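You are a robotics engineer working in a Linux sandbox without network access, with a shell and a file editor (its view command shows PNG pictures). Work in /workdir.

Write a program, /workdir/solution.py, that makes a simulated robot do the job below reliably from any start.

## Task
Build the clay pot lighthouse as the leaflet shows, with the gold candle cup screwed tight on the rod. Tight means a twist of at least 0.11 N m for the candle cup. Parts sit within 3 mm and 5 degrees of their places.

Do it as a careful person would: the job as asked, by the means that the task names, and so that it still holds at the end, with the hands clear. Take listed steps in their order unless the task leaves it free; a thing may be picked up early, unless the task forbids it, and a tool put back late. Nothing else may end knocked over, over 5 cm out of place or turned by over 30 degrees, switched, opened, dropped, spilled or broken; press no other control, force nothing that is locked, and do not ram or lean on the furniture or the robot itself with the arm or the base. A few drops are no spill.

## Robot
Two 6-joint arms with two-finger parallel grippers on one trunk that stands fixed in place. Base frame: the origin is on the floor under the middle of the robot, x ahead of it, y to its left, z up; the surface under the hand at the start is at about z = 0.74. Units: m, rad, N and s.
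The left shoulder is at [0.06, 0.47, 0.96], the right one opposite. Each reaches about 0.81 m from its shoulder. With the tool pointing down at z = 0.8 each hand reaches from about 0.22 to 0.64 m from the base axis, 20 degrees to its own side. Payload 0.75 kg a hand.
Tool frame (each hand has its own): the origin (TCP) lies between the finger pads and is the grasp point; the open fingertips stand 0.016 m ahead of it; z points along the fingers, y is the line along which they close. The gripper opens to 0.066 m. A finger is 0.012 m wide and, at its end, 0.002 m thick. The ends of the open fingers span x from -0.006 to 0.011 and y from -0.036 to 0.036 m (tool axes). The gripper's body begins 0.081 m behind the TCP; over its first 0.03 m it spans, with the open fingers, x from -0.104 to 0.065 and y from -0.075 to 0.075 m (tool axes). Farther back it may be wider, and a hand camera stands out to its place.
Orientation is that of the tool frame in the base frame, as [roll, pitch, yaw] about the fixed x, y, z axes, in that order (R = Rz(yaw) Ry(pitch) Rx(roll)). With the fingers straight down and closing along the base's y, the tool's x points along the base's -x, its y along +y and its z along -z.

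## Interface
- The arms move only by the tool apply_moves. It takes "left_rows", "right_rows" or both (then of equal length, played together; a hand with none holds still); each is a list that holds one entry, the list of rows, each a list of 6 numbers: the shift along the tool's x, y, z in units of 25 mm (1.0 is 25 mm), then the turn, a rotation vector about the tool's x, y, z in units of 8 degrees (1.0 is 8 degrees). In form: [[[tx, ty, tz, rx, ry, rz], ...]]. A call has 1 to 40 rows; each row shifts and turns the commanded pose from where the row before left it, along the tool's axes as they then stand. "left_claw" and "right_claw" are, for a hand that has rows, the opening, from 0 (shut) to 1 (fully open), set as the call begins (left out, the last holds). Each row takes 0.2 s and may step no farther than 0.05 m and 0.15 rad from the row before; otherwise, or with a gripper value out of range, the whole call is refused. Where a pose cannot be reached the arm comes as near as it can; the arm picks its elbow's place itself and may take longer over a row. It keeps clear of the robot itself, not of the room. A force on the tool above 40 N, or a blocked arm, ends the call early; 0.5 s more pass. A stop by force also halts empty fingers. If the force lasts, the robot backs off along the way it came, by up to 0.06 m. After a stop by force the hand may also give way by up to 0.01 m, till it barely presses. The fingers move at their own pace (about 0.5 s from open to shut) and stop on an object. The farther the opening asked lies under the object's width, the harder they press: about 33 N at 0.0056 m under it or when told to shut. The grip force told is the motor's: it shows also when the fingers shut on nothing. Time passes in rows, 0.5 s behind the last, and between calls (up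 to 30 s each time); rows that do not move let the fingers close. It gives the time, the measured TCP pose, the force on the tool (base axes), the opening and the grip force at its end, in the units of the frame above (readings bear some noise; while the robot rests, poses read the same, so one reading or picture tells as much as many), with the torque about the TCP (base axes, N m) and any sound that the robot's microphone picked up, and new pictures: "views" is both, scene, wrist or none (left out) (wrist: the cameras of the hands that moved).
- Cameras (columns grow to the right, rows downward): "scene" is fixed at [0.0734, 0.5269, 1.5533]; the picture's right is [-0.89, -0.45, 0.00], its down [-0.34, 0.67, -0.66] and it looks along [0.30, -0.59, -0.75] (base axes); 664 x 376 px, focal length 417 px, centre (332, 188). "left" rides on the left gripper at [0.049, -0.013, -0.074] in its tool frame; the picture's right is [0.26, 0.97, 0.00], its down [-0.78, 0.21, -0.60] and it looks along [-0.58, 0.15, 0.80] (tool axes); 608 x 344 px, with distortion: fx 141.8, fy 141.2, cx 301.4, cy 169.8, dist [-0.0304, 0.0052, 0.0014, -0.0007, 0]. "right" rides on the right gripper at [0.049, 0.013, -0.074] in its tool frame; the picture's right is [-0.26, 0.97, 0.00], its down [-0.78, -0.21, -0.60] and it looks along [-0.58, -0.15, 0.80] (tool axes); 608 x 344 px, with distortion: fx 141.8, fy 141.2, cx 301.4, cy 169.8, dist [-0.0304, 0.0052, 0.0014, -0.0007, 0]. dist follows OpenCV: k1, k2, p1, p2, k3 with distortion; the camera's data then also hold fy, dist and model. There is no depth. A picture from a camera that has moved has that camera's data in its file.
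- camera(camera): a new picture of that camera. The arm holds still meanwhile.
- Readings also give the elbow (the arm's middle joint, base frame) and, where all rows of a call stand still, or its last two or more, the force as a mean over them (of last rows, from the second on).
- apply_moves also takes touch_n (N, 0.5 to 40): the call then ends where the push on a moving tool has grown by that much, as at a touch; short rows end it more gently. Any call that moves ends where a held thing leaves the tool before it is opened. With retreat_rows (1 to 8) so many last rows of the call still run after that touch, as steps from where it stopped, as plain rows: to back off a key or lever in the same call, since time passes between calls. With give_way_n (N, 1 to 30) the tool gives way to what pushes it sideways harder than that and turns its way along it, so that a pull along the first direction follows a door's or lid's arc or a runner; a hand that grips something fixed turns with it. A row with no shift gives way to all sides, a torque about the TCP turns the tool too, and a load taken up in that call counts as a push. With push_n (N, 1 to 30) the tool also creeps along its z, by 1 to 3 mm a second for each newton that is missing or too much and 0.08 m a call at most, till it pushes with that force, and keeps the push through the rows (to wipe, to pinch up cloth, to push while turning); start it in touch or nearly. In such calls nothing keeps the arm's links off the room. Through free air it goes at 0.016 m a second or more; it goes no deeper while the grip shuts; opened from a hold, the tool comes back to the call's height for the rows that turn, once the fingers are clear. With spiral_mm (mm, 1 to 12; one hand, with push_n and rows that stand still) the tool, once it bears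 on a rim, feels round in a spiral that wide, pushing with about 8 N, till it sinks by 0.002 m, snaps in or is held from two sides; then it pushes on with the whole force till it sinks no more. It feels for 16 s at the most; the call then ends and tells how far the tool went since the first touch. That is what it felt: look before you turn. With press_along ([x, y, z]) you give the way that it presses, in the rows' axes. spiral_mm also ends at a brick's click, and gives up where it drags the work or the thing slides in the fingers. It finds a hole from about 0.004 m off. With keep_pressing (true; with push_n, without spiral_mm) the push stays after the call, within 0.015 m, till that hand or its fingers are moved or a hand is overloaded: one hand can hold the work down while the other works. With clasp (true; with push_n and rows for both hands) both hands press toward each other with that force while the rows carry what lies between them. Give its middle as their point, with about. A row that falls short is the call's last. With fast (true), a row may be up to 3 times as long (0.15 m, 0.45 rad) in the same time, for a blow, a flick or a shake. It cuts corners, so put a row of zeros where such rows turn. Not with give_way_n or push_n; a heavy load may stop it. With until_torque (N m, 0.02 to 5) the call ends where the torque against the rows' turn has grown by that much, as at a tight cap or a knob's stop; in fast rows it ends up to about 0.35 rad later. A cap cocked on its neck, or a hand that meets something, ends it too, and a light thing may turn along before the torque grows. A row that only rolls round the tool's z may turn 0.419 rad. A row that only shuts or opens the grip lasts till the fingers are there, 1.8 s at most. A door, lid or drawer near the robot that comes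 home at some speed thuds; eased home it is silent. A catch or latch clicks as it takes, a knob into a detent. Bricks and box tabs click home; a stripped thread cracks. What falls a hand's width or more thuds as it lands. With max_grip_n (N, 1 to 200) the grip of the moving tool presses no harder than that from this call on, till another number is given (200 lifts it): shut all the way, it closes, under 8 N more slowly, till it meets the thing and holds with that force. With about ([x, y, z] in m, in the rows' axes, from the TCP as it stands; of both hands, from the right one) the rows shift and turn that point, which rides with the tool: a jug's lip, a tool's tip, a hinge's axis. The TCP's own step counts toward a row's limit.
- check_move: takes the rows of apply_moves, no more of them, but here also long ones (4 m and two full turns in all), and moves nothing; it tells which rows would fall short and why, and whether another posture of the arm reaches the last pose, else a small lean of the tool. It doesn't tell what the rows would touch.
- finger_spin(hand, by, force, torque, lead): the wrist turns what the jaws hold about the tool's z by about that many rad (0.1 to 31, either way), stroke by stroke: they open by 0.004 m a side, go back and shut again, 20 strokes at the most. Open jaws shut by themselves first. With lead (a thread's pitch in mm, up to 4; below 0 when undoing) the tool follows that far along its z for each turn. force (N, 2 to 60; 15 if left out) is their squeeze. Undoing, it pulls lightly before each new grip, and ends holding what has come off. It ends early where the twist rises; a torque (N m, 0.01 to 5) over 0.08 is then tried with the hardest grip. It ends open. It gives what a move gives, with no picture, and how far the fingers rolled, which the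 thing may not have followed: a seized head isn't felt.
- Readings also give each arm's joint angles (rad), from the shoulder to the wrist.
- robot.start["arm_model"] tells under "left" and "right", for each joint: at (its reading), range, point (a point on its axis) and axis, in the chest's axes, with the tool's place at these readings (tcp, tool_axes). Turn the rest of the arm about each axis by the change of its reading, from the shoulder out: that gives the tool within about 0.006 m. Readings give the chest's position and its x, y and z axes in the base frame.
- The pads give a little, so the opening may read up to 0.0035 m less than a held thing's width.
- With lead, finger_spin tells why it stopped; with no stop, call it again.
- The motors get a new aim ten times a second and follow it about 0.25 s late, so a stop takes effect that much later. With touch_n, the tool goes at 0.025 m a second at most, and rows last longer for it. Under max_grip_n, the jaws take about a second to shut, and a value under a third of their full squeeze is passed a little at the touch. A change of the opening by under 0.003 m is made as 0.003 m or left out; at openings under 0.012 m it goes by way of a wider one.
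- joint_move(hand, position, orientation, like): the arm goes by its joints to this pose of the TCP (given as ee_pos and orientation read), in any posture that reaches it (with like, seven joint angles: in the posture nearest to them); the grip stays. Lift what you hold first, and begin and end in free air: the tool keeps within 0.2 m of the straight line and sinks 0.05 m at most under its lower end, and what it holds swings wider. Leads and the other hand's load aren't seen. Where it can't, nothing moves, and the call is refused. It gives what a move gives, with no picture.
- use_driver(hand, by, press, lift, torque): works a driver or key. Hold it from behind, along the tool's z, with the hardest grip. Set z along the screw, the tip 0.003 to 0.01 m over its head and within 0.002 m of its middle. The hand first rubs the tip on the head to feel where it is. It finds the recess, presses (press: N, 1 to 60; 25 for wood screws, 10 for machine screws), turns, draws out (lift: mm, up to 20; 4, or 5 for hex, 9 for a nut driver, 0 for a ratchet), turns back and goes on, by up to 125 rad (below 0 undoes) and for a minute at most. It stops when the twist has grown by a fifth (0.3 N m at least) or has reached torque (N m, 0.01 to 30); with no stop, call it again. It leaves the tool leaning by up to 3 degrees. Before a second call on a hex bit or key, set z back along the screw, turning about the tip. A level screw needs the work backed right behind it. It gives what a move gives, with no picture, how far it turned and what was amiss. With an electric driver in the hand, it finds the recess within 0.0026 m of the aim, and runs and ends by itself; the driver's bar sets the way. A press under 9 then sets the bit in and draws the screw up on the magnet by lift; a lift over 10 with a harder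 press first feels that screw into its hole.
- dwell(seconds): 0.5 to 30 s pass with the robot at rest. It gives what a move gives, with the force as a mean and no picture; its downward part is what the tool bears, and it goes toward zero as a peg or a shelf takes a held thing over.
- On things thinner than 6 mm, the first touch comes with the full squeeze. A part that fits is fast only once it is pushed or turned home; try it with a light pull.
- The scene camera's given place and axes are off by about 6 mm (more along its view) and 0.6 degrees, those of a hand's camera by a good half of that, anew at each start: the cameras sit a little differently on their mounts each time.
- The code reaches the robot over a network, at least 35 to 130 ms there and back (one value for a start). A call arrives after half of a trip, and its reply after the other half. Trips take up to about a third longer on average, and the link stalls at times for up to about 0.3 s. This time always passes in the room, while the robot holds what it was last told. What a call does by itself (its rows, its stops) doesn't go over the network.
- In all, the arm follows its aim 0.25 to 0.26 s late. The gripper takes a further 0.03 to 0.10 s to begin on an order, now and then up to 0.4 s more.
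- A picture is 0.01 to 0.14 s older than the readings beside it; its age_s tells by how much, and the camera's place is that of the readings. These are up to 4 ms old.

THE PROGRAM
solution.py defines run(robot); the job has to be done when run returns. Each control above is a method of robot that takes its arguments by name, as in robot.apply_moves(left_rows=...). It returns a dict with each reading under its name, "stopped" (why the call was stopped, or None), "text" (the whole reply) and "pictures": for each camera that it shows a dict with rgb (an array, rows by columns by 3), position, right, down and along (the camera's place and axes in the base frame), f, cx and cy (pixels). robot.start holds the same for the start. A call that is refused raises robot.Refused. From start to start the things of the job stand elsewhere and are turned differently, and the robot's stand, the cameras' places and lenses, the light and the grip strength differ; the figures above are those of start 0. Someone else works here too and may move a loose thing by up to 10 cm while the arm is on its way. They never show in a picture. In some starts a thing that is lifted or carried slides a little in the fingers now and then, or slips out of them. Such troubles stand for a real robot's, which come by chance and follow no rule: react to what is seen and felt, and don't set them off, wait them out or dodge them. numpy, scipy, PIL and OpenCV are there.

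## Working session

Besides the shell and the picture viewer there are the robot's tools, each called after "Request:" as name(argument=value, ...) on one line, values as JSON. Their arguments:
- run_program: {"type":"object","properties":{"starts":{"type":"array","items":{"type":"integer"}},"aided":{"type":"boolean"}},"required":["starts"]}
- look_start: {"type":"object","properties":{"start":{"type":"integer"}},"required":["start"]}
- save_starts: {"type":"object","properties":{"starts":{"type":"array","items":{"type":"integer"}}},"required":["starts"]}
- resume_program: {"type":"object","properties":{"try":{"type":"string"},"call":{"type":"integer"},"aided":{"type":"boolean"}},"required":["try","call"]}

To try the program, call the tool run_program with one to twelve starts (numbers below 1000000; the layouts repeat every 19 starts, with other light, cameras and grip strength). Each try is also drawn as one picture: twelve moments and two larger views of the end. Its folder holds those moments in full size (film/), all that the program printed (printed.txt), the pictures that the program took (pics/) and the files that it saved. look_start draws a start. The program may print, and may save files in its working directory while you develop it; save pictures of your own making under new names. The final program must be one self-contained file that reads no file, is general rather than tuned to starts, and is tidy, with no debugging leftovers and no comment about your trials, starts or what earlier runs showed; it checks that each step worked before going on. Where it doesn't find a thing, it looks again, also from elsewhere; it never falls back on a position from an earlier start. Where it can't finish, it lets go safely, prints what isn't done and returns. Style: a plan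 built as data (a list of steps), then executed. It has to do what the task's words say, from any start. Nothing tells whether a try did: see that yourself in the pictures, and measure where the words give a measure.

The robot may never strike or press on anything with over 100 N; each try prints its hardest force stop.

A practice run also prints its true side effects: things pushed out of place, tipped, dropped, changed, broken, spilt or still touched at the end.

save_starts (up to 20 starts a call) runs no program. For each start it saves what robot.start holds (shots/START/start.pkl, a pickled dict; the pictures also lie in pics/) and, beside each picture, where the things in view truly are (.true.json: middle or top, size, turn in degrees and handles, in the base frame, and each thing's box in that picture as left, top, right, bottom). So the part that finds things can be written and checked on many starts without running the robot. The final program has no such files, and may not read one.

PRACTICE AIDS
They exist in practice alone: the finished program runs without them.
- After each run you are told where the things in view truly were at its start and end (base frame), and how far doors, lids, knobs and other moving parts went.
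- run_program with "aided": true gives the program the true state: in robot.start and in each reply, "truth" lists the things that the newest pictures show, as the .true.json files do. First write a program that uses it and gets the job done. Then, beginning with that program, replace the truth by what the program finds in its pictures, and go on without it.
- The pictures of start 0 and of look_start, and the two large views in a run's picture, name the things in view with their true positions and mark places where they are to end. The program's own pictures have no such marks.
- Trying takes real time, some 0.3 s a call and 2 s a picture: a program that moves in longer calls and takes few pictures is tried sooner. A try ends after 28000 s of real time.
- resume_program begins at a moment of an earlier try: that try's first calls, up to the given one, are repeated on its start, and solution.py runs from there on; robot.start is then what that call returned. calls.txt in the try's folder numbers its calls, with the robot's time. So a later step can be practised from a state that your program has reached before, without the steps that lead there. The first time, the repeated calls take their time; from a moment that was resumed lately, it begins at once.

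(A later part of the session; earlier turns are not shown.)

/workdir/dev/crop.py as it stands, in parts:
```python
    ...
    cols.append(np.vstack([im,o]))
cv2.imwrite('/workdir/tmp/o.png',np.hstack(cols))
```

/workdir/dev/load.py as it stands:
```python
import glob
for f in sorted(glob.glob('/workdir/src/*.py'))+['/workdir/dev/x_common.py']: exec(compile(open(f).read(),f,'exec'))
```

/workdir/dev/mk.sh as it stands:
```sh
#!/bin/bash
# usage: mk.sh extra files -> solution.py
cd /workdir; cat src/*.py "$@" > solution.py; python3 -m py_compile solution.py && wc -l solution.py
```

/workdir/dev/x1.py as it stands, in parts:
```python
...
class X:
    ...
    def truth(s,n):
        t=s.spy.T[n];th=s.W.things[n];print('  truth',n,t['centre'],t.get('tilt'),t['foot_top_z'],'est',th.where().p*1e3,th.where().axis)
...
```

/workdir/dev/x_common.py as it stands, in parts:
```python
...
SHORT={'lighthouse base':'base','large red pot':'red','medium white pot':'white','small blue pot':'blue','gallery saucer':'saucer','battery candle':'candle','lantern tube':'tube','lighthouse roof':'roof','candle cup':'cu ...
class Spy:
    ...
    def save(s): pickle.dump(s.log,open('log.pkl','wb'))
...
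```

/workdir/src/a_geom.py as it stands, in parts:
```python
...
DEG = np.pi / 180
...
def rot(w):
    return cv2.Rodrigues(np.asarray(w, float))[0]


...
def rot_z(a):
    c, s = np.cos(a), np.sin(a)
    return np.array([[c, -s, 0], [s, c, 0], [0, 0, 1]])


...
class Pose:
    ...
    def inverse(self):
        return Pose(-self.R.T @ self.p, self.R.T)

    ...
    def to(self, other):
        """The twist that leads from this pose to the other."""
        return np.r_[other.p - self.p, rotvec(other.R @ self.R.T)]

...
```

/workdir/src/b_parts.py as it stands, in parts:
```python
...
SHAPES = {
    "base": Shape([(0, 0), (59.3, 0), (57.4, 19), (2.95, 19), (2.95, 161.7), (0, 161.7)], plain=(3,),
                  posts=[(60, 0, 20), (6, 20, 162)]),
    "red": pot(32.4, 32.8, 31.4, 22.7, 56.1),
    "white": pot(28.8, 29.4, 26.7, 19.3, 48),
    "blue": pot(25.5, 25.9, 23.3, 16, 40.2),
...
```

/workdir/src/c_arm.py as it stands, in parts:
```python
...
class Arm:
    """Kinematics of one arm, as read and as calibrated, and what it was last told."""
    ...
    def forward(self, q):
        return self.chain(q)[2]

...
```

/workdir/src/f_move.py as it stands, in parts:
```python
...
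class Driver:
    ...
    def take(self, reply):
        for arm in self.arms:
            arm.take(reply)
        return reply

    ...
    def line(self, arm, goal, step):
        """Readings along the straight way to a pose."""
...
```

```bash
cd /workdir && cat runs/011_start2/printed.txt | cut -c1-420; cat runs/011_start2/calls.txt | tail -38
```

```text
  look 1 l  tub+1.00/4 red+0.98/3 bas+0.97/0 whi+1.00/0
  look 1 r  cup+0.97/0 tub+0.99/2 red+1.00/1 bas+0.90/4 whi+1.00/5
  look 4 r under cup+0.98/0 sau+0.76/1 blu+1.00/0 whi+0.94/1 bas+0.96/1 red+0.90/0 tub+1.00/6 can+0.65/1
  look 4 l under bas+0.89/6 whi+0.96/2 red+1.00/0 blu+0.98/1 sau+0.93/3 can+0.90/4 cup+1.00/3 tub+0.97/7
  down 0.016 err mm [-0.027  1.663 15.872] deg [ 1.113 -1.013  0.339] F [13.6 13.5  3.3] w 0.0425 calls 5
  look 6 r  cup+0.97/0 sau+0.92/2 blu+1.00/7 bas+0.94/1
  look 6 l  bas+0.94/1 blu+0.98/0 sau+0.88/0 cup+1.00/1
  truth cup [0.424, -0.046, 0.922] 2 [0.91, 0.935] est [424.594 -45.205 909.947] [0.019 0.02  1.   ]
   gap 0.026428011780731123 rel [-0.98  -1.849 -0.169]
  down 0.008 err mm [1.116 0.2   8.048] deg [ 0.772 -0.429 -0.094] F [11.6 13.3  2.3] w 0.0425 calls 7
  look 8 r  cup+0.97/0 sau+0.89/0 blu+1.00/4 bas+0.97/1
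  look 8 l  bas+0.92/1 blu+0.98/0 sau+0.90/1 cup+1.00/0
  truth cup [0.423, -0.044, 0.922] 1 [0.91, 0.934] est [424.328 -43.888 910.12 ] [0.008 0.01  1.   ]
   gap 0.024812279300045162 rel [-1.248 -0.477 -0.028]
  down 0.004 err mm [-0.963 -0.198  4.263] deg [ 0.046 -0.146  0.044] F [12.3 15.1  2.4] w 0.0425 calls 9
  look 10 r  cup+0.97/0 sau+0.90/0 blu+1.00/3 bas+0.92/0
  look 10 l  bas+0.90/1 blu+1.00/0 sau+0.88/0 cup+1.00/0
  truth cup [0.426, -0.044, 0.922] 0 [0.91, 0.934] est [426.53  -43.347 910.009] [ 0.003 -0.     1.   ]
   gap 0.02638431723255361 rel [ 0.941  0.073 -0.135]
  down 0.001 err mm [-0.614 -0.69   0.922] deg [ 0.107 -0.039  0.159] F [ 3.2  2.8 -1.6] w 0.0425 calls 11
  look 12 r  cup+0.97/0 sau+0.92/0 blu+1.00/2 bas+0.91/0
  look 12 l  bas+0.93/2 blu+1.00/0 sau+0.88/1 cup+1.00/0
  truth cup [0.425, -0.043, 0.923] 1 [0.911, 0.934] est [426.275 -42.652 910.417] [-0.001  0.001  1.   ]
   gap 0.025113561489708544 rel [0.624 0.704 0.283]
  down -0.002 err mm [-0.079 -0.981  1.724] deg [ 0.009  0.001 -0.042] F [13.4 14.1  0.9] w 0.0425 calls 13
  look 14 r  cup+0.98/0 sau+0.94/19 blu+1.00/4 bas+0.96/8
  look 14 l  bas+0.91/13 blu+0.96/2 sau+0.92/1 cup+1.00/12
  truth cup [0.423, -0.043, 0.922] 0 [0.91, 0.933] est [424.365 -42.707 909.879] [0.006 0.001 1.   ]
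   gap 0.02425536627983084 rel [-1.112  0.615 -0.298]
  down -0.005 err mm [-1.06  -0.436 -3.648] deg [-0.115  0.079  0.159] F [11.3 13.2  5.7] w 0.0425 calls 15
  look 16 r  cup+0.98/5 sau-0.91/85 blu-0.46/0 bas+0.91/14
  look 16 l  bas+0.94/8 blu+0.96/29 sau+0.85/2 cup+0.97/18
  truth cup [0.425, -0.044, 0.921] 4 [0.908, 0.934] est [426.64  -42.517 908.833] [0.003 0.001 1.   ]
   gap 0.025357935821275268 rel [ 1.192  0.772 -1.341]
  down -0.008 err mm [-0.583 -1.168 -3.276] deg [-0.247  0.119 -0.083] F [12.7 14.1  4. ] w 0.0422 calls 17
  look 18 r  cup+0.98/17 sau+0.91/18 blu+1.00/2 bas+0.96/6
  look 18 l  bas+0.89/1 blu+0.90/1 sau+0.88/2 cup+1.00/3
  truth cup [0.424, -0.045, 0.919] 2 [0.906, 0.931] est [425.919 -41.959 905.608] [-0.003 -0.005  1.   ]
   gap 0.0241940831278694 rel [ 0.51   1.3   -4.576]
   # 19 finger_spin {'stopped': 'the arm has no room for the strokes', 'fingers rolled': 2.67, 'strokes': 5}
{'stopped': 'the arm has no room for the strokes', 'clock': 397.7, 'right_ee_pos': [0.4214, -0.0522, 0.9354], 'right_orientation': [-3.131, 0.019, 0.934], 'right_contact_force': [-3.2, -2.9, -0.1], 'right_moment': [0.13, -0.1, 0.0], 'right_width': 0.0422, 'right_grasp_force': 12.5, 'right_joint angles': [0.853, 0.798, 0.0, 0.747, 0.01, 1.616, 3.061], 'right_elbow': [0.2282, -0.277, 1.127], 'fingers rolled': 2.67, 'st
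{'name': 'candle cup', 'centre': [0.422, -0.046, 0.918], 'size': [0.043, 0.043, 0.023], 'yaw': 45.0, 'tilt': 0, 'foot_top_z': [0.907, 0.93]} {'name': 'lighthouse base', 'centre': [0.422, -0.046, 0.83], 'size': [0.12, 0.12, 0.162], 'yaw': -97.0, 'tilt': 0, 'foot_top_z': [0.749, 0.91]}
   # 22 finger_spin {'stopped': 'the arm has no room for the strokes', 'fingers rolled': 0.052, 'strokes': 3}
{'stopped': 'the arm has no room for the strokes', 'clock': 423.3, 'right_ee_pos': [0.4208, -0.0542, 0.9346], 'right_orientation': [-3.115, 0.028, 0.93], 'right_contact_force': [-0.1, 0.5, 0.6], 'right_moment': [0.02, -0.07, 0.03], 'right_width': 0.0422, 'right_grasp_force': 12.8, 'right_joint angles': [0.846, 0.799, 0.0, 0.745, 0.024, 1.627, 3.06], 'right_elbow': [0.23, -0.2779, 1.1271], 'fingers rolled': 0.052, 'st
{'name': 'candle cup', 'centre': [0.422, -0.047, 0.918], 'size': [0.043, 0.043, 0.023], 'yaw': 44.0, 'tilt': 0, 'foot_top_z': [0.907, 0.93]} {'name': 'lighthouse base', 'centre': [0.422, -0.047, 0.83], 'size': [0.12, 0.12, 0.162], 'yaw': -97.0, 'tilt': 0, 'foot_top_z': [0.749, 0.91]}
   # 25 finger_spin {'stopped': 'the arm has no room for the strokes', 'fingers rolled': 0.052, 'strokes': 3}
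{'stopped': 'the arm has no room for the strokes', 'clock': 448.8, 'right_ee_pos': [0.4207, -0.0547, 0.9357], 'right_orientation': [-3.098, 0.031, 0.925], 'right_contact_force': [0.0, 1.3, 0.6], 'right_moment': [-0.08, -0.04, 0.07], 'right_width': 0.0422, 'right_grasp_force': 13.0, 'right_joint angles': [0.841, 0.801, 0.0, 0.74, 0.04, 1.635, 3.06], 'right_elbow': [0.231, -0.279, 1.126], 'fingers rolled': 0.052, 'stro
{'name': 'candle cup', 'centre': [0.422, -0.047, 0.918], 'size': [0.043, 0.043, 0.023], 'yaw': 43.0, 'tilt': 0, 'foot_top_z': [0.907, 0.93]} {'name': 'lighthouse base', 'centre': [0.422, -0.047, 0.83], 'size': [0.12, 0.12, 0.162], 'yaw': -97.0, 'tilt': 0, 'foot_top_z': [0.749, 0.91]}
   # 28 finger_spin {'stopped': 'the arm has no room for the strokes', 'fingers rolled': 0.052, 'strokes': 3}
{'stopped': 'the arm has no room for the strokes', 'clock': 474.4, 'right_ee_pos': [0.4209, -0.0547, 0.9364], 'right_orientation': [-3.091, 0.031, 0.923], 'right_contact_force': [-3.5, -1.0, 0.2], 'right_moment': [-0.15, -0.28, 0.05], 'right_width': 0.0422, 'right_grasp_force': 13.0, 'right_joint angles': [0.838, 0.803, 0.0, 0.733, 0.049, 1.639, 3.06], 'right_elbow': [0.2319, -0.279, 1.1261], 'fingers rolled': 0.052,
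{'name': 'candle cup', 'centre': [0.422, -0.047, 0.918], 'size': [0.043, 0.043, 0.023], 'yaw': 43.0, 'tilt': 0, 'foot_top_z': [0.907, 0.93]} {'name': 'lighthouse base', 'centre': [0.422, -0.047, 0.83], 'size': [0.12, 0.12, 0.162], 'yaw': -97.0, 'tilt': 0, 'foot_top_z': [0.749, 0.911]}
   # 31 finger_spin {'stopped': 'the force on the tool changed by as much as was asked; the commanded pose is now the measured one', 'fingers rolled': 0.017, 'strokes': 1}
{'stopped': 'the force on the tool changed by as much as was asked; the commanded pose is now the measured one', 'clock': 514.3, 'right_ee_pos': [0.4226, -0.0553, 0.9648], 'right_orientation': [-3.087, 0.056, 0.936], 'right_contact_force': [0.0, -1.7, -2.8], 'right_moment': [0.11, -0.1, 0.02], 'right_width': 0.066, 'right_grasp_force': 0.0, 'right_joint angles': [0.834, 0.876, 0.0, 0.503, 0.051, 1.824, 3.053], 'right
{'name': 'candle cup', 'centre': [0.422, -0.047, 0.918], 'size': [0.043, 0.043, 0.023], 'yaw': 43.0, 'tilt': 0, 'foot_top_z': [0.907, 0.93]} {'name': 'lighthouse base', 'centre': [0.422, -0.047, 0.83], 'size': [0.12, 0.12, 0.162], 'yaw': -97.0, 'tilt': 0, 'foot_top_z': [0.749, 0.91]}
265 340.5 s apply_moves
266 341.4 s apply_moves
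267 342.2 s joint_move
268 343.1 s joint_move
269 343.9 s apply_moves
270 345.0 s apply_moves
271 348.6 s apply_moves
272 351.2 s apply_moves
273 352.1 s apply_moves
274 353.5 s apply_moves
275 354.3 s apply_moves
276 356.1 s apply_moves
277 356.9 s apply_moves
278 358.3 s apply_moves
279 359.1 s apply_moves
280 360.1 s apply_moves
281 360.9 s apply_moves
282 361.9 s apply_moves
283 362.7 s apply_moves
284 364.1 s apply_moves
285 364.9 s apply_moves
286 367.0 s apply_moves
287 367.8 s apply_moves
288 397.7 s finger_spin
289 397.8 s camera
290 397.9 s camera
291 423.3 s finger_spin
292 423.4 s camera
293 423.5 s camera
294 448.8 s finger_spin
295 448.9 s camera
296 449.0 s camera
297 474.4 s finger_spin
298 474.5 s camera
299 474.6 s camera
300 514.3 s finger_spin
301 514.4 s camera
302 514.5 s camera
```

View /workdir/runs/011_start2/film.png

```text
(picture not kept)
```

```bash
cd /workdir && cat > /tmp/a.py <<'E'
exec(open('/workdir/dev/load.py').read())
L=pickle.load(open('/workdir/runs/011_start2/log.pkl','rb'))
a=Arm('right',L[0][2])
for i,(k,kw,r) in enumerate(L):
    if 'left_ee_pos' not in r: continue
    for row in kw.get('right_rows',[[]])[0]:
        a.aim=a.aim@Pose(np.array(row[:3])*.025,rot(np.array(row[3:])*8*DEG))
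    a.take(r)
    cup=[t for t in r.get('truth',[]) or [] if t['name']=='candle cup']
    print(i,k,len(kw.get('right_rows',[[]])[0]),'q',a.q,'lag',(a.inverse(a.aim)-a.q)*1e3,'z',r['right_ee_pos'][2],round(a.aim.p[2],4),cup and cup[0]['yaw'])
print(L[19][2]['text']);print(L[31][2]['text'])
E
python3 /tmp/a.py; ls runs/011_start2/film runs/011_start2/pics | head -70
```

```text
0 start 0 q [1.069 0.712 1.256 0.025 1.199 0.01 ] lag [0. 0. 0. 0. 0. 0.] z 0.8321 0.8321 -143.0
1 apply_moves 1 q [1.07  0.721 1.253 0.023 1.203 0.011] lag [-0.641 -8.188  2.886  1.974 -3.704 -1.431] z 0.8287 0.8321 -143.0
2 apply_moves 13 q [ 0.845  0.931  0.418  0.013  1.857 -0.007] lag [ -3.349 -15.246   7.3     0.052 -13.053  -2.634] z 0.9577 0.964 -155.0
3 apply_moves 0 q [ 0.845  0.931  0.419  0.013  1.855 -0.008] lag [ -3.048 -15.235   7.023   0.057 -10.792  -2.302] z 0.9576 0.964 -155.0
4 apply_moves 1 q [ 0.845  0.932  0.417  0.013  1.856 -0.008] lag [ -2.917 -16.198   8.895   0.062 -11.703  -2.181] z 0.9576 0.964 -155.0
5 apply_moves 3 q [0.847 0.88  0.581 0.017 1.744 0.011] lag [  4.139 -41.854 -11.944   4.169   2.63    3.203] z 0.9386 0.9653 -156.0
6 apply_moves 1 q [0.849 0.881 0.579 0.017 1.745 0.012] lag [  2.662 -43.347  -9.775   4.072   1.979   1.701] z 0.9384 0.9653 -156.0
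7 apply_moves 4 q [0.852 0.863 0.612 0.013 1.717 0.01 ] lag [  0.926 -45.531 -10.536   0.349   0.289  -2.875] z 0.9384 0.9668 -156.0
8 apply_moves 1 q [0.852 0.861 0.617 0.014 1.713 0.01 ] lag [  1.158 -43.01  -14.915  -0.627   4.152  -2.732] z 0.9385 0.9668 -156.0
9 apply_moves 3 q [0.849 0.856 0.626 0.016 1.697 0.01 ] lag [ -2.106 -47.15  -10.769   3.142   6.089   5.387] z 0.9382 0.9677 -156.0
10 apply_moves 1 q [0.849 0.856 0.627 0.016 1.697 0.009] lag [ -1.989 -46.634 -11.41    3.147   6.211   5.507] z 0.9383 0.9677 -156.0
11 apply_moves 1 q [0.851 0.857 0.623 0.013 1.699 0.013] lag [  1.602 -52.374   4.582  -0.236  -3.511   2.204] z 0.9385 0.9663 -156.0
12 apply_moves 1 q [0.852 0.857 0.623 0.012 1.698 0.014] lag [  1.011 -52.155   4.871   0.763  -3.026   1.745] z 0.9387 0.9663 -156.0
13 apply_moves 1 q [0.853 0.854 0.643 0.013 1.682 0.011] lag [ -0.135 -48.712  -4.927   3.793   4.172  -3.081] z 0.9347 0.9633 -156.0
14 apply_moves 1 q [0.852 0.853 0.632 0.016 1.699 0.012] lag [  0.028 -47.977   5.899   0.698 -12.354  -3.526] z 0.9384 0.9633 -156.0
15 apply_moves 3 q [0.851 0.851 0.64  0.013 1.686 0.012] lag [ -1.673 -48.905  13.293  -1.202 -11.357  -4.402] z 0.9373 0.9606 -157.0
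16 apply_moves 1 q [0.851 0.851 0.639 0.013 1.687 0.011] lag [ -1.54  -49.468  14.689  -1.198 -12.192  -4.279] z 0.9374 0.9606 -157.0
17 apply_moves 4 q [0.852 0.838 0.674 0.013 1.657 0.007] lag [  1.73  -47.149   8.884  -2.089  -6.616  -1.326] z 0.934 0.9576 -165.0
18 apply_moves 1 q [0.852 0.838 0.675 0.013 1.657 0.007] lag [  1.596 -46.682   8.008  -2.093  -6.205  -1.455] z 0.934 0.9576 -165.0
19 finger_spin 0 q [0.854 0.799 0.742 0.009 1.62  3.062] lag [   -0.512    -8.162   -59.064     1.646    30.489 -3057.108] z 0.9354 0.9576 45.0
22 finger_spin 0 q [0.847 0.8   0.744 0.024 1.628 3.06 ] lag [    6.552    -8.876   -60.746   -13.523    22.58  -3054.98 ] z 0.9346 0.9576 44.0
25 finger_spin 0 q [0.841 0.802 0.736 0.041 1.638 3.06 ] lag [   13.064   -11.615   -52.448   -30.217    12.602 -3054.792] z 0.9357 0.9576 43.0
28 finger_spin 0 q [0.838 0.804 0.731 0.048 1.642 3.06 ] lag [   15.858   -13.238   -47.319   -37.194     8.492 -3054.638] z 0.9364 0.9576 43.0
31 finger_spin 0 q [0.835 0.877 0.498 0.05  1.827 3.053] lag [   19.195   -86.222   184.733   -39.583  -176.393 -3047.733] z 0.9648 0.9576 43.0
clock: 397.7
left_ee_pos: [0.3404, 0.0791, 0.8845]
left_orientation: [-3.091, 0.569, 2.255]
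left_contact_force: [-0.1, 0.4, 0.4]
left_moment: [-0.03, 0.02, 0.03]
left_width: 0.0583
left_grasp_force: 0.1
left_joint angles: [0.939, 0.26, 0.0, 1.963, 0.068, 0.349, -0.019]
left_elbow: [0.14, 0.3611, 1.2351]
right_ee_pos: [0.4214, -0.0522, 0.9354]
right_orientation: [-3.131, 0.019, 0.934]
right_contact_force: [-3.2, -2.9, -0.1]
right_moment: [0.13, -0.1, 0.0]
right_width: 0.0422
right_grasp_force: 12.5
right_joint angles: [0.853, 0.798, 0.0, 0.747, 0.01, 1.616, 3.061]
right_elbow: [0.2282, -0.277, 1.127]
chest position: [-0.0001, 0.0, 0.96]
chest axes: [[1.0, 0.0, 0.0], [0.0, 1.0, 0.0], [0.0, 0.0, 1.0]]
fingers rolled: 2.67
strokes: 5
stopped: the arm has no room for the strokes
clock: 514.3
left_ee_pos: [0.3403, 0.0795, 0.8828]
left_orientation: [-3.091, 0.566, 2.255]
left_contact_force: [0.1, 0.3, -0.5]
left_moment: [-0.01, 0.01, -0.01]
left_width: 0.0583
left_grasp_force: 0.0
left_joint angles: [0.939, 0.264, 0.0, 1.963, 0.066, 0.349, -0.019]
left_elbow: [0.1399, 0.3611, 1.234]
right_ee_pos: [0.4226, -0.0553, 0.9648]
right_orientation: [-3.087, 0.056, 0.936]
right_contact_force: [0.0, -1.7, -2.8]
right_moment: [0.11, -0.1, 0.02]
right_width: 0.066
right_grasp_force: 0.0
right_joint angles: [0.834, 0.876, 0.0, 0.503, 0.051, 1.824, 3.053]
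right_elbow: [0.2401, -0.2711, 1.1059]
chest position: [-0.0001, 0.0, 0.96]
chest axes: [[1.0, 0.0, 0.0], [0.0, 1.0, 0.0], [0.0, 0.0, 1.0]]
stopped: the force on the tool changed by as much as was asked; the commanded pose is now the measured one
fingers rolled: 0.017
strokes: 1
runs/011_start2/film:
00_270s.png
01_285s.png
02_301s.png
03_317s.png
04_334s.png
05_344s.png
06_398s.png
07_423s.png
08_449s.png
09_474s.png
10_514s.png
11_515s.png

runs/011_start2/pics:
307_right.json
307_right.png
310_left.json
310_left.png
310_right.json
310_right.png
310_scene.json
310_scene.png
311_left.json
311_left.png
311_right.json
311_right.png
314_left.json
314_left.png
314_right.json
314_right.png
316_left.json
316_left.png
316_right.json
316_right.png
318_left.json
318_left.png
318_right.json
318_right.png
320_left.json
320_left.png
320_right.json
320_right.png
322_left.json
322_left.png
322_right.json
322_right.png
324_left.json
324_left.png
324_right.json
324_right.png
327_left.json
327_left.png
327_right.json
327_right.png
329_left.json
329_left.png
329_right.json
329_right.png
332_left.json
332_left.png
333_right.json
333_right.png
336_left.json
336_left.png
337_right.json
337_right.png
340_left.json
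340_left.png
341_right.json
```

```bash
cd /workdir && python3 -c "
import pickle
s=pickle.load(open('shots/2/start.pkl','rb'));print(s['arm_model']['right']['range'],s['arm_model']['right']['at'])" ; cat > dev/x1e.py <<'E'
def run(robot):
    spy=Spy(robot)
    def show(r,tag):
        spy.camera(camera='scene');c=spy.T.get('cup',{});b=spy.T.get('base',{})
        print(tag,r['clock'],r['stopped'],r.get('fingers rolled'),r.get('strokes'),r['right_joint angles'],r['right_ee_pos'],'F',r['right_contact_force'],'M',r['right_moment'],r['right_width'],r['right_grasp_force'],'| cup',c.get('yaw'),c.get('centre'),c.get('foot_top_z'),c.get('tilt'),'base',b.get('yaw'),b.get('centre'),b.get('tilt'))
    try:
        show(spy.joint_move(hand='left',position=[0.3,0.35,0.95],orientation=[3.14,0,3.14]),'away')
        for by in(0.5,1.0,2.0,4.0,10):
            show(spy.finger_spin(hand='right',by=by,force=15,torque=0.16,lead=1.0),'spin %g'%by)
    except Exception:
        import traceback;print(traceback.format_exc())
    finally:
        spy.save()
E
dev/mk.sh dev/x_common.py dev/x1e.py
```

```text
[[-3.05433, 3.05433], [-1.81514, 1.22173], [0.0, 0.0], [0.03491, 3.10669], [-3.05433, 3.05433], [-1.8326, 2.19911], [-3.05433, 3.05433]] [0.87127, 0.09652, 0.0, 1.43972, 0.00314, 1.61565, 0.86708]
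960 solution.py
```

Request:
resume_program(try="011_start2", call=287, aided=true)

```text
start 2: the program ran to its end; ended at 440 s after 12 calls; force stops 0; side effects: none; picture: runs/012_start2/film.png
truly, at the start (base frame, m): lighthouse base middle [0.425, -0.042, 0.83], turned -91.0 degrees; large red pot middle [0.504, 0.202, 0.777], turned 145.0 degrees; medium white pot middle [0.358, -0.183, 0.773], turned -37.0 degrees; small blue pot middle [0.308, -0.061, 0.769], turned 45.0 degrees; gallery saucer middle [0.47, -0.197, 0.755], turned 23.0 degrees; battery candle middle [0.532, -0.391, 0.756], turned 174.0 degrees; lantern tube middle [0.391, 0.116, 0.779], turned 28.0 degrees; lighthouse roof middle [0.414, -0.384, 0.761], turned -23.0 degrees; candle cup middle [0.402, 0.251, 0.751], turned -112.0 degrees; lighthouse project board middle [0.505, -0.043, 0.744], turned -91.0 degrees; lighthouse leaflet middle [0.678, -0.046, 0.882], turned -91.0 degrees
truly, at the end (base frame, m): lighthouse base middle [0.423, -0.047, 0.83], turned -123.0 degrees; large red pot middle [0.424, -0.048, 0.797], turned 91.0 degrees; medium white pot middle [0.424, -0.047, 0.841], turned -63.0 degrees; small blue pot middle [0.424, -0.047, 0.877], turned 1.0 degrees; gallery saucer middle [0.424, -0.048, 0.903], turned 2.0 degrees; battery candle middle [0.532, -0.391, 0.756], turned 174.0 degrees; lantern tube middle [0.391, 0.116, 0.779], turned 28.0 degrees; lighthouse roof middle [0.414, -0.384, 0.761], turned -23.0 degrees; candle cup middle [0.423, -0.047, 0.918], turned 50.0 degrees; lighthouse project board middle [0.505, -0.043, 0.744], turned -91.0 degrees; lighthouse leaflet middle [0.678, -0.046, 0.882], turned -91.0 degrees
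away 369.6 None None None [0.852, 0.836, 0.0, 0.679, 0.012, 1.655, 0.007] [0.4244, -0.0494, 0.9338] F [10.4, 11.2, 1.8] M [-0.05, 0.08, 0.05] 0.0422 10.0 | cup -165.0 [0.424, -0.045, 0.919] [0.906, 0.931] 2 base -91.0 [0.424, -0.044, 0.83] 0
   # 3 finger_spin {'fingers rolled': 0.506, 'strokes': 1}
spin 0.5 374.6 None 0.506 1 [0.853, 0.834, 0.0, 0.682, 0.012, 1.651, 0.501] [0.4241, -0.049, 0.9339] F [7.6, 8.1, 1.5] M [-0.08, 0.04, 0.05] 0.0639 0.1 | cup 167.0 [0.424, -0.045, 0.918] [0.907, 0.93] 0 base -92.0 [0.424, -0.045, 0.83] 0
   # 5 finger_spin {'fingers rolled': 0.995, 'strokes': 1}
spin 1 382.0 None 0.995 1 [0.853, 0.831, 0.0, 0.689, 0.014, 1.648, 1.503] [0.4236, -0.049, 0.9341] F [5.9, 6.7, 0.3] M [-0.11, 0.03, 0.01] 0.0639 0.1 | cup 110.0 [0.423, -0.046, 0.918] [0.907, 0.93] 0 base -105.0 [0.423, -0.046, 0.83] 0
   # 7 finger_spin {'stopped': 'the arm has no room for the strokes', 'fingers rolled': 1.1, 'strokes': 4}
spin 2 411.7 the arm has no room for the strokes 1.1 4 [0.845, 0.827, 0.0, 0.787, 0.021, 1.567, 3.06] [0.4239, -0.0539, 0.9064] F [-3.4, -2.1, 0.0] M [0.06, -0.03, 0.03] 0.0586 13.0 | cup 50.0 [0.423, -0.047, 0.918] [0.907, 0.93] 0 base -123.0 [0.423, -0.047, 0.83] 0
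   # 9 finger_spin {'stopped': 'the force on the tool changed by as much as was asked; the commanded pose is now the measured one'}
spin 4 434.2 the force on the tool changed by as much as was asked; the commanded pose is now the measured one 0.0 0 [0.845, 0.843, 0.0, 0.602, 0.014, 1.737, 3.005] [0.4249, -0.0546, 0.9531] F [-6.9, -8.5, -3.5] M [0.15, -0.04, 0.04] 0.066 0.1 | cup 50.0 [0.423, -0.047, 0.918] [0.907, 0.93] 0 base -123.0 [0.423, -0.047, 0.83] 0
   # 11 finger_spin {'stopped': 'the jaws are shut, and hold nothing'}
spin 10 439.4 the jaws are shut, and hold nothing 0.0 0 [0.846, 0.841, 0.0, 0.611, 0.012, 1.73, 3.011] [0.4249, -0.0542, 0.9513] F [2.4, 1.4, -0.9] M [0.09, 0.02, 0.02] 0.0 18.5 | cup 50.0 [0.423, -0.047, 0.918] [0.907, 0.93] 0 base -123.0 [0.423, -0.047, 0.83] 0
```

```bash
cd /workdir && cat runs/012_start2/printed.txt | cut -c1-420
```

```text
away 369.6 None None None [0.852, 0.836, 0.0, 0.679, 0.012, 1.655, 0.007] [0.4244, -0.0494, 0.9338] F [10.4, 11.2, 1.8] M [-0.05, 0.08, 0.05] 0.0422 10.0 | cup -165.0 [0.424, -0.045, 0.919] [0.906, 0.931] 2 base -91.0 [0.424, -0.044, 0.83] 0
   # 3 finger_spin {'fingers rolled': 0.506, 'strokes': 1}
spin 0.5 374.6 None 0.506 1 [0.853, 0.834, 0.0, 0.682, 0.012, 1.651, 0.501] [0.4241, -0.049, 0.9339] F [7.6, 8.1, 1.5] M [-0.08, 0.04, 0.05] 0.0639 0.1 | cup 167.0 [0.424, -0.045, 0.918] [0.907, 0.93] 0 base -92.0 [0.424, -0.045, 0.83] 0
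   # 5 finger_spin {'fingers rolled': 0.995, 'strokes': 1}
spin 1 382.0 None 0.995 1 [0.853, 0.831, 0.0, 0.689, 0.014, 1.648, 1.503] [0.4236, -0.049, 0.9341] F [5.9, 6.7, 0.3] M [-0.11, 0.03, 0.01] 0.0639 0.1 | cup 110.0 [0.423, -0.046, 0.918] [0.907, 0.93] 0 base -105.0 [0.423, -0.046, 0.83] 0
   # 7 finger_spin {'stopped': 'the arm has no room for the strokes', 'fingers rolled': 1.1, 'strokes': 4}
spin 2 411.7 the arm has no room for the strokes 1.1 4 [0.845, 0.827, 0.0, 0.787, 0.021, 1.567, 3.06] [0.4239, -0.0539, 0.9064] F [-3.4, -2.1, 0.0] M [0.06, -0.03, 0.03] 0.0586 13.0 | cup 50.0 [0.423, -0.047, 0.918] [0.907, 0.93] 0 base -123.0 [0.423, -0.047, 0.83] 0
   # 9 finger_spin {'stopped': 'the force on the tool changed by as much as was asked; the commanded pose is now the measured one'}
spin 4 434.2 the force on the tool changed by as much as was asked; the commanded pose is now the measured one 0.0 0 [0.845, 0.843, 0.0, 0.602, 0.014, 1.737, 3.005] [0.4249, -0.0546, 0.9531] F [-6.9, -8.5, -3.5] M [0.15, -0.04, 0.04] 0.066 0.1 | cup 50.0 [0.423, -0.047, 0.918] [0.907, 0.93] 0 base -123.0 [0.423, -0.047, 0.83] 0
   # 11 finger_spin {'stopped': 'the jaws are shut, and hold nothing'}
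spin 10 439.4 the jaws are shut, and hold nothing 0.0 0 [0.846, 0.841, 0.0, 0.611, 0.012, 1.73, 3.011] [0.4249, -0.0542, 0.9513] F [2.4, 1.4, -0.9] M [0.09, 0.02, 0.02] 0.0 18.5 | cup 50.0 [0.423, -0.047, 0.918] [0.907, 0.93] 0 base -123.0 [0.423, -0.047, 0.83] 0
```

```bash
cd /workdir && cat > dev/truth.py <<'E'
import json,glob
def truth_of(k):
    T={}
    for f in sorted(glob.glob(f'/workdir/shots/{k}/pics/*.true.json')):
        d=json.load(open(f))
        for t in (d if isinstance(d,list) else d.get('things',d)):
            if t['name'] in SHORT: T[SHORT[t['name']]]=t
    return T
E
ls shots/0 shots/0/pics; head -c 700 shots/0/pics/*scene.true.json; cat > /tmp/a.py <<'E'
exec(open('/workdir/dev/load.py').read());exec(open('/workdir/dev/truth.py').read())
col=dict(base=(120,120,120),red=(0,0,220),white=(200,200,200),blue=(220,60,0),saucer=(40,40,40),cup=(0,190,230),candle=(180,100,200),tube=(0,120,255),roof=(0,0,0))
ims=[]
for k in range(19):
    T={**truth_of(k+19),**truth_of(k)};im=np.full((260,400,3),255,'u1');S=360
    P=lambda x,y:(int(200-y*S),int(250-(x-0.1)*S))
    b=T['board'];B=Pose(np.array([*b['centre'][:2],0]),rot_z((b['yaw']+90)*DEG))
    cv2.fillPoly(im,[np.array([P(*B([a*.28,c*.26,0])[:2]) for a,c in((1,1),(1,-1),(-1,-1),(-1,1))])],(200,235,200))
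    cv2.line(im,P(*B([.078,.21,0])[:2]),P(*B([.078,-.21,0])[:2]),(0,0,0),2);cv2.line(im,P(.2,.6),P(.2,-.6),(0,0,0),1)
    for s in(1,-1):
        for d in(.5,.56,.66): cv2.circle(im,P(.06,.47*s),int(d*S),(230,200,200),1)
    for n in col:
        if n in T: cv2.circle(im,P(*T[n]['centre'][:2]),int(SHAPES[n].radius*S),col[n],-1 if T[n].get('tilt',0)<3 else 2)
    cv2.putText(im,str(k)+' '+' '.join(n for n in col if n not in T),(3,15),0,.5,(0,0,0));ims.append(im)
ims.append(ims[0]*0)
cv2.imwrite('/workdir/tmp/o.png',np.vstack([np.hstack(ims[i:i+4]) for i in range(0,20,4)]))
E
python3 /tmp/a.py
```

```text
shots/0:
pics
start.pkl

shots/0/pics:
000_left.json
000_left.png
000_left.true.json
000_right.json
000_right.png
000_right.true.json
000_scene.json
000_scene.png
000_scene.true.json
{"time_s": 0.0, "things": [{"name": "lighthouse base", "centre": [0.48, -0.008, 0.83], "size": [0.12, 0.12, 0.162], "yaw": -90.0, "tilt": 0, "foot_top_z": [0.749, 0.91], "box": [260, 152, 308, 217]}, {"name": "large red pot", "centre": [0.46, 0.223, 0.777], "size": [0.065, 0.063, 0.056], "yaw": -122.0, "tilt": 0, "foot_top_z": [0.749, 0.805], "box": [220, 251, 251, 287]}, {"name": "medium white pot", "centre": [0.347, -0.324, 0.764], "size": [0.058, 0.057, 0.048], "yaw": -108.0, "tilt": 0, "foot_top_z": [0.74, 0.788], "box": [376, 127, 392, 149]}, {"name": "small blue pot", "centre": [0.595, 0.239, 0.769], "size": [0.051, 0.05, 0.04], "yaw": -84.0, "tilt": 0, "foot_top_z": [0.749, 0.789], "b
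```

View /workdir/tmp/o.png

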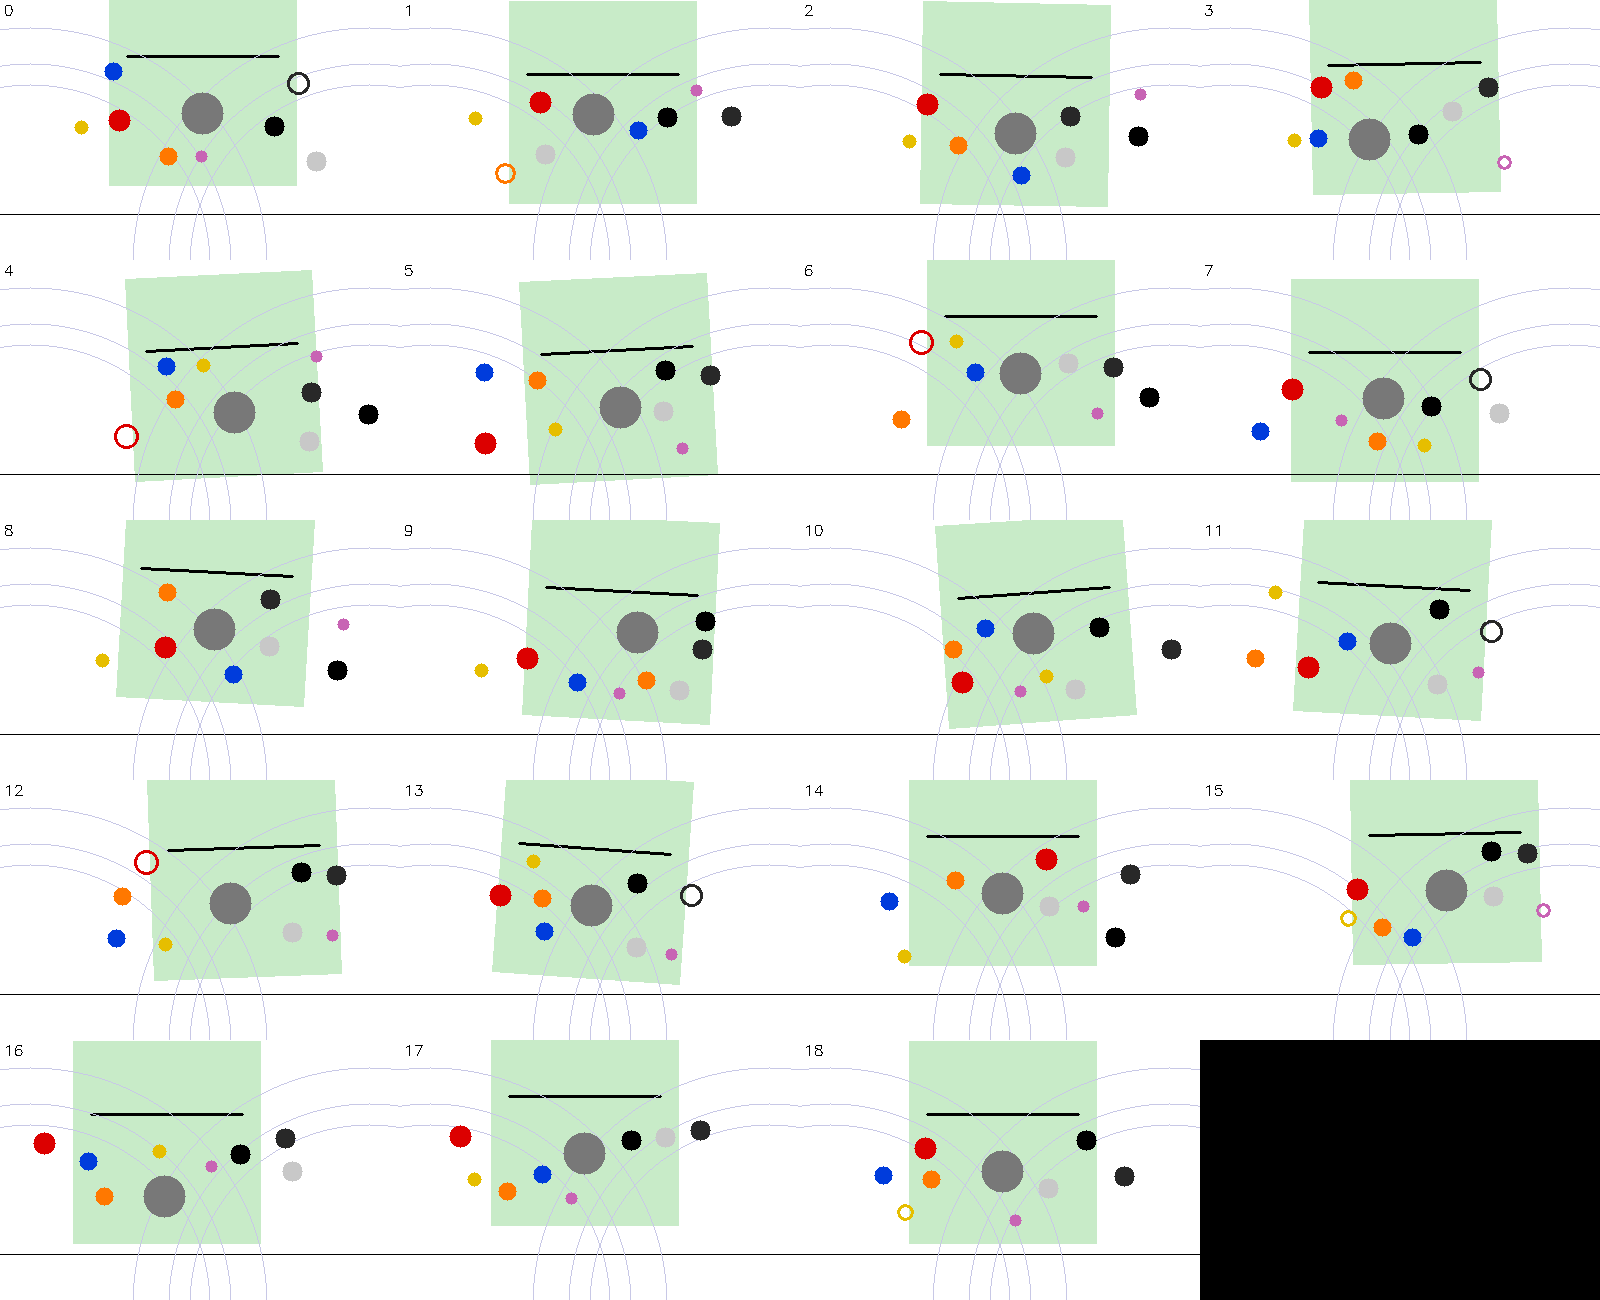

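```bash
cd /workdir && cat > dev/fric.py <<'E'
exec(open('/workdir/dev/load.py').read())
import sys
def series(run,n):
    L=pickle.load(open(f'/workdir/runs/{run}/log.pkl','rb'))
    a=Arm(n,L[0][2]);out=[];qb=a.q
    for i,e in enumerate(L):
        k,kw,r=e
        if not isinstance(kw,dict): kw,r=e[2],e[1]
        if 'left_ee_pos' not in r: continue
        if k=='finger_spin': break
        for row in kw.get(n+'_rows',[[]])[0]:
            a.aim=a.aim@Pose(np.round(np.array(row[:3])*.025,4),rot(np.round(np.array(row[3:])*8*DEG,4)))
        a.take(r)
        if r.get('stopped') or any('out of reach' in x for x in r): break
        J=np.array([a.forward(a.q).to(a.forward(a.q+d))/1e-6 for d in np.eye(6)*1e-6]).T
        tau=J.T@np.r_[r[n+'_contact_force'],r[n+'_moment']]
        out.append(dict(i=i,q=a.q,lag=a.inverse(a.aim)-a.q,tau=tau,dq=a.q-qb,w=a.width,rows=len(kw.get(n+'_rows',[[]])[0])));qb=a.q
    return out
def feats(q):
    return np.array([np.sin(q[1]+0.196),np.sin(q[1]+q[2]),np.sin(q[1]+q[2]+q[4])])
if __name__=='__main__':
  for run in sys.argv[1:]:
    for n in('left','right'):
        S=series(run,n)[1:];S=[s for s in S if s['rows']]
        if len(S)<15: continue
        print(run,n,len(S))
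        for j in range(6):
            F=np.array([feats(s['q']) for s in S]);F={1:F,2:F[:,1:],4:F[:,2:]}.get(j,F[:,:0])
            A=np.c_[[s['tau'][j] for s in S],np.ones(len(S)),F];y=np.array([s['lag'][j] for s in S])*1e3
            x=np.linalg.lstsq(A,y,rcond=None)[0];o=f'  j{j} lag~tau {x} res {np.std(y-A@x):.1f}'
            m=np.array([abs(s['dq'][j])>0.02 for s in S]);d=np.array([np.sign(s['dq'][j]) for s in S])
            if m.sum()>6:
                t=A[:,0];o+=f'   tau+ {t[m&(d>0)].mean():.2f}±{t[m&(d>0)].std():.2f} tau- {t[m&(d<0)].mean():.2f}±{t[m&(d<0)].std():.2f}'
            print(o)
E
python3 dev/fric.py 007_start2 009_start2 010_start2 2>&1 | grep -v Warn
```

```text
007_start2 left 97
  j0 lag~tau [-0.727  2.081] res 2.8   tau+ -0.04±0.36 tau- 0.14±0.13
  j1 lag~tau [ -5.207  -3.623 -26.702 -18.195  66.351] res 13.1   tau+ -0.28±1.19 tau- 0.28±1.08
  j2 lag~tau [-2.714 -2.745 10.212 -1.218] res 5.4   tau+ -2.01±0.55 tau- 2.44±0.38
  j3 lag~tau [-6.177 -3.422] res 7.8
  j4 lag~tau [ -0.329  -2.677 -10.514] res 6.8   tau+ 0.06±1.44 tau- -0.05±0.88
  j5 lag~tau [-73.807   4.787] res 6.9   tau+ -0.01±0.02 tau- 0.01±0.02
007_start2 right 158
  j0 lag~tau [-2.952  0.343] res 2.7   tau+ -0.03±0.20 tau- -0.08±0.12
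  j1 lag~tau [ -6.509  16.21   -0.045 -35.447  20.289] res 16.8   tau+ -0.46±1.08 tau- 0.61±1.18
  j2 lag~tau [ -3.036 -14.257  19.002  -0.514] res 5.0   tau+ -1.78±1.13 tau- 2.45±0.78
  j3 lag~tau [5.286 1.017] res 6.9
  j4 lag~tau [  0.385  -3.797 -14.706] res 5.2   tau+ -0.36±1.69 tau- -0.13±0.99
  j5 lag~tau [-82.656  -1.225] res 7.5   tau+ -0.02±0.03 tau- 0.03±0.04
009_start2 left 35
  j0 lag~tau [-5.329  1.165] res 2.5
  j1 lag~tau [ -4.412 -71.858   5.157  58.44   29.624] res 12.8   tau+ 0.08±1.23 tau- 1.32±1.00
  j2 lag~tau [ -3.361   8.489 -19.183   0.716] res 4.6   tau+ -1.56±0.26 tau- 3.48±2.59
  j3 lag~tau [-13.236   0.952] res 4.4
  j4 lag~tau [ 0.384 -0.65  -0.014] res 5.0   tau+ 0.64±1.39 tau- 0.69±0.68
  j5 lag~tau [-55.71  -1.17] res 4.9
009_start2 right 24
  j0 lag~tau [-5.836 -0.758] res 3.3
  j1 lag~tau [ -4.094 -27.834  -0.719  12.177  25.879] res 11.6   tau+ -0.32±1.20 tau- -1.57±4.69
  j2 lag~tau [ -2.816  60.363 -73.642 -14.825] res 4.6   tau+ -2.76±1.92 tau- 3.75±4.25
  j3 lag~tau [-12.755   2.9  ] res 4.8
  j4 lag~tau [-1.696 -1.248 -0.219] res 5.2   tau+ 1.21±2.07 tau- 0.01±0.63
  j5 lag~tau [-62.336  -1.644] res 6.7
010_start2 right 167
  j0 lag~tau [-0.038  2.034] res 1.9
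  j1 lag~tau [ -2.555 -89.478   7.413  71.03   29.13 ] res 12.4   tau+ 1.64±1.82 tau- -0.28±0.07
  j2 lag~tau [ -3.283  13.097  -2.659 -29.139] res 6.8   tau+ -1.26±1.45 tau- 1.49±2.28
  j3 lag~tau [-2.775 -5.874] res 4.8
  j4 lag~tau [ 1.837 -8.28   7.757] res 5.4   tau+ 1.44±1.71 tau- 0.25±1.73
  j5 lag~tau [-54.712   2.416] res 4.7   tau+ -0.03±0.01 tau- 0.00±0.03
```

```bash
cd /workdir && cat > /tmp/a.py <<'E'
__name__='x'
exec(open('/workdir/dev/fric.py').read())
import matplotlib
E
python3 /tmp/a.py 2>&1 | tail -1; cat > /tmp/a.py <<'E'
__name__='x'
exec(open('/workdir/dev/fric.py').read())
ims=[]
def ser2(run,n):
    L=pickle.load(open(f'/workdir/runs/{run}/log.pkl','rb'));a=Arm(n,L[0][2]);out=[];qb=a.q
    for i,(k,kw,r) in enumerate(L):
        if 'left_ee_pos' not in r: continue
        if k=='finger_spin': break
        cs=[a.inverse(a.aim)]
        for row in kw.get(n+'_rows',[[]])[0]:
            a.aim=a.aim@Pose(np.round(np.array(row[:3])*.025,4),rot(np.round(np.array(row[3:])*8*DEG,4)));cs.append(a.inverse(a.aim))
        a.take(r)
        if r.get('stopped') or any('out of reach' in x for x in r): break
        if len(cs)>1: out.append(dict(q=a.q,lag=cs[-1]-a.q,last=cs[-1]-cs[-2],dq=a.q-qb,w=a.width,i=i))
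        qb=a.q
    return out
rows=[]
for j in range(6):
    im=np.full((330,1500,3),255,'u1')
    for c,(runs) in enumerate([('007_start2','left'),('007_start2','right'),('010_start2','right')]):
        S=ser2(*runs)+(ser2('009_start2',runs[1])+ser2('011_start2',runs[1]) if c<2 else [])
        for v in range(-60,61,20): cv2.line(im,(c*500,165-int(v*2.4)),(c*500+490,165-int(v*2.4)),(220,220,220) if v else (0,0,0),1)
        for s in S:
            if abs(s['dq'][j])<0.006 or s['dq'][j]*s['last'][j]<=0: continue
            f=feats(s['q']);x={0:s['q'][0]/2,1:(0.3*f[0]+0.3*f[1]+.1*f[2])/0.6,2:(0.3*f[1]+.1*f[2])/.4,3:s['q'][4]/2.2,4:f[2]*.7+.3,5:s['q'][5]/6+.5}[j]
            cv2.circle(im,(c*500+int(x*450),165-int(s['lag'][j]*2400)),3,(0,0,255) if s['dq'][j]>0 else (255,0,0),-1 if abs(s['last'][j])>0.03 else 1)
    cv2.putText(im,f'j{j}',(5,20),0,.6,(0,0,0));rows.append(im)
cv2.imwrite('/workdir/tmp/o.png',np.vstack(rows[:5]))
E
python3 /tmp/a.py
```

```text
ModuleNotFoundError: No module named 'matplotlib'
```

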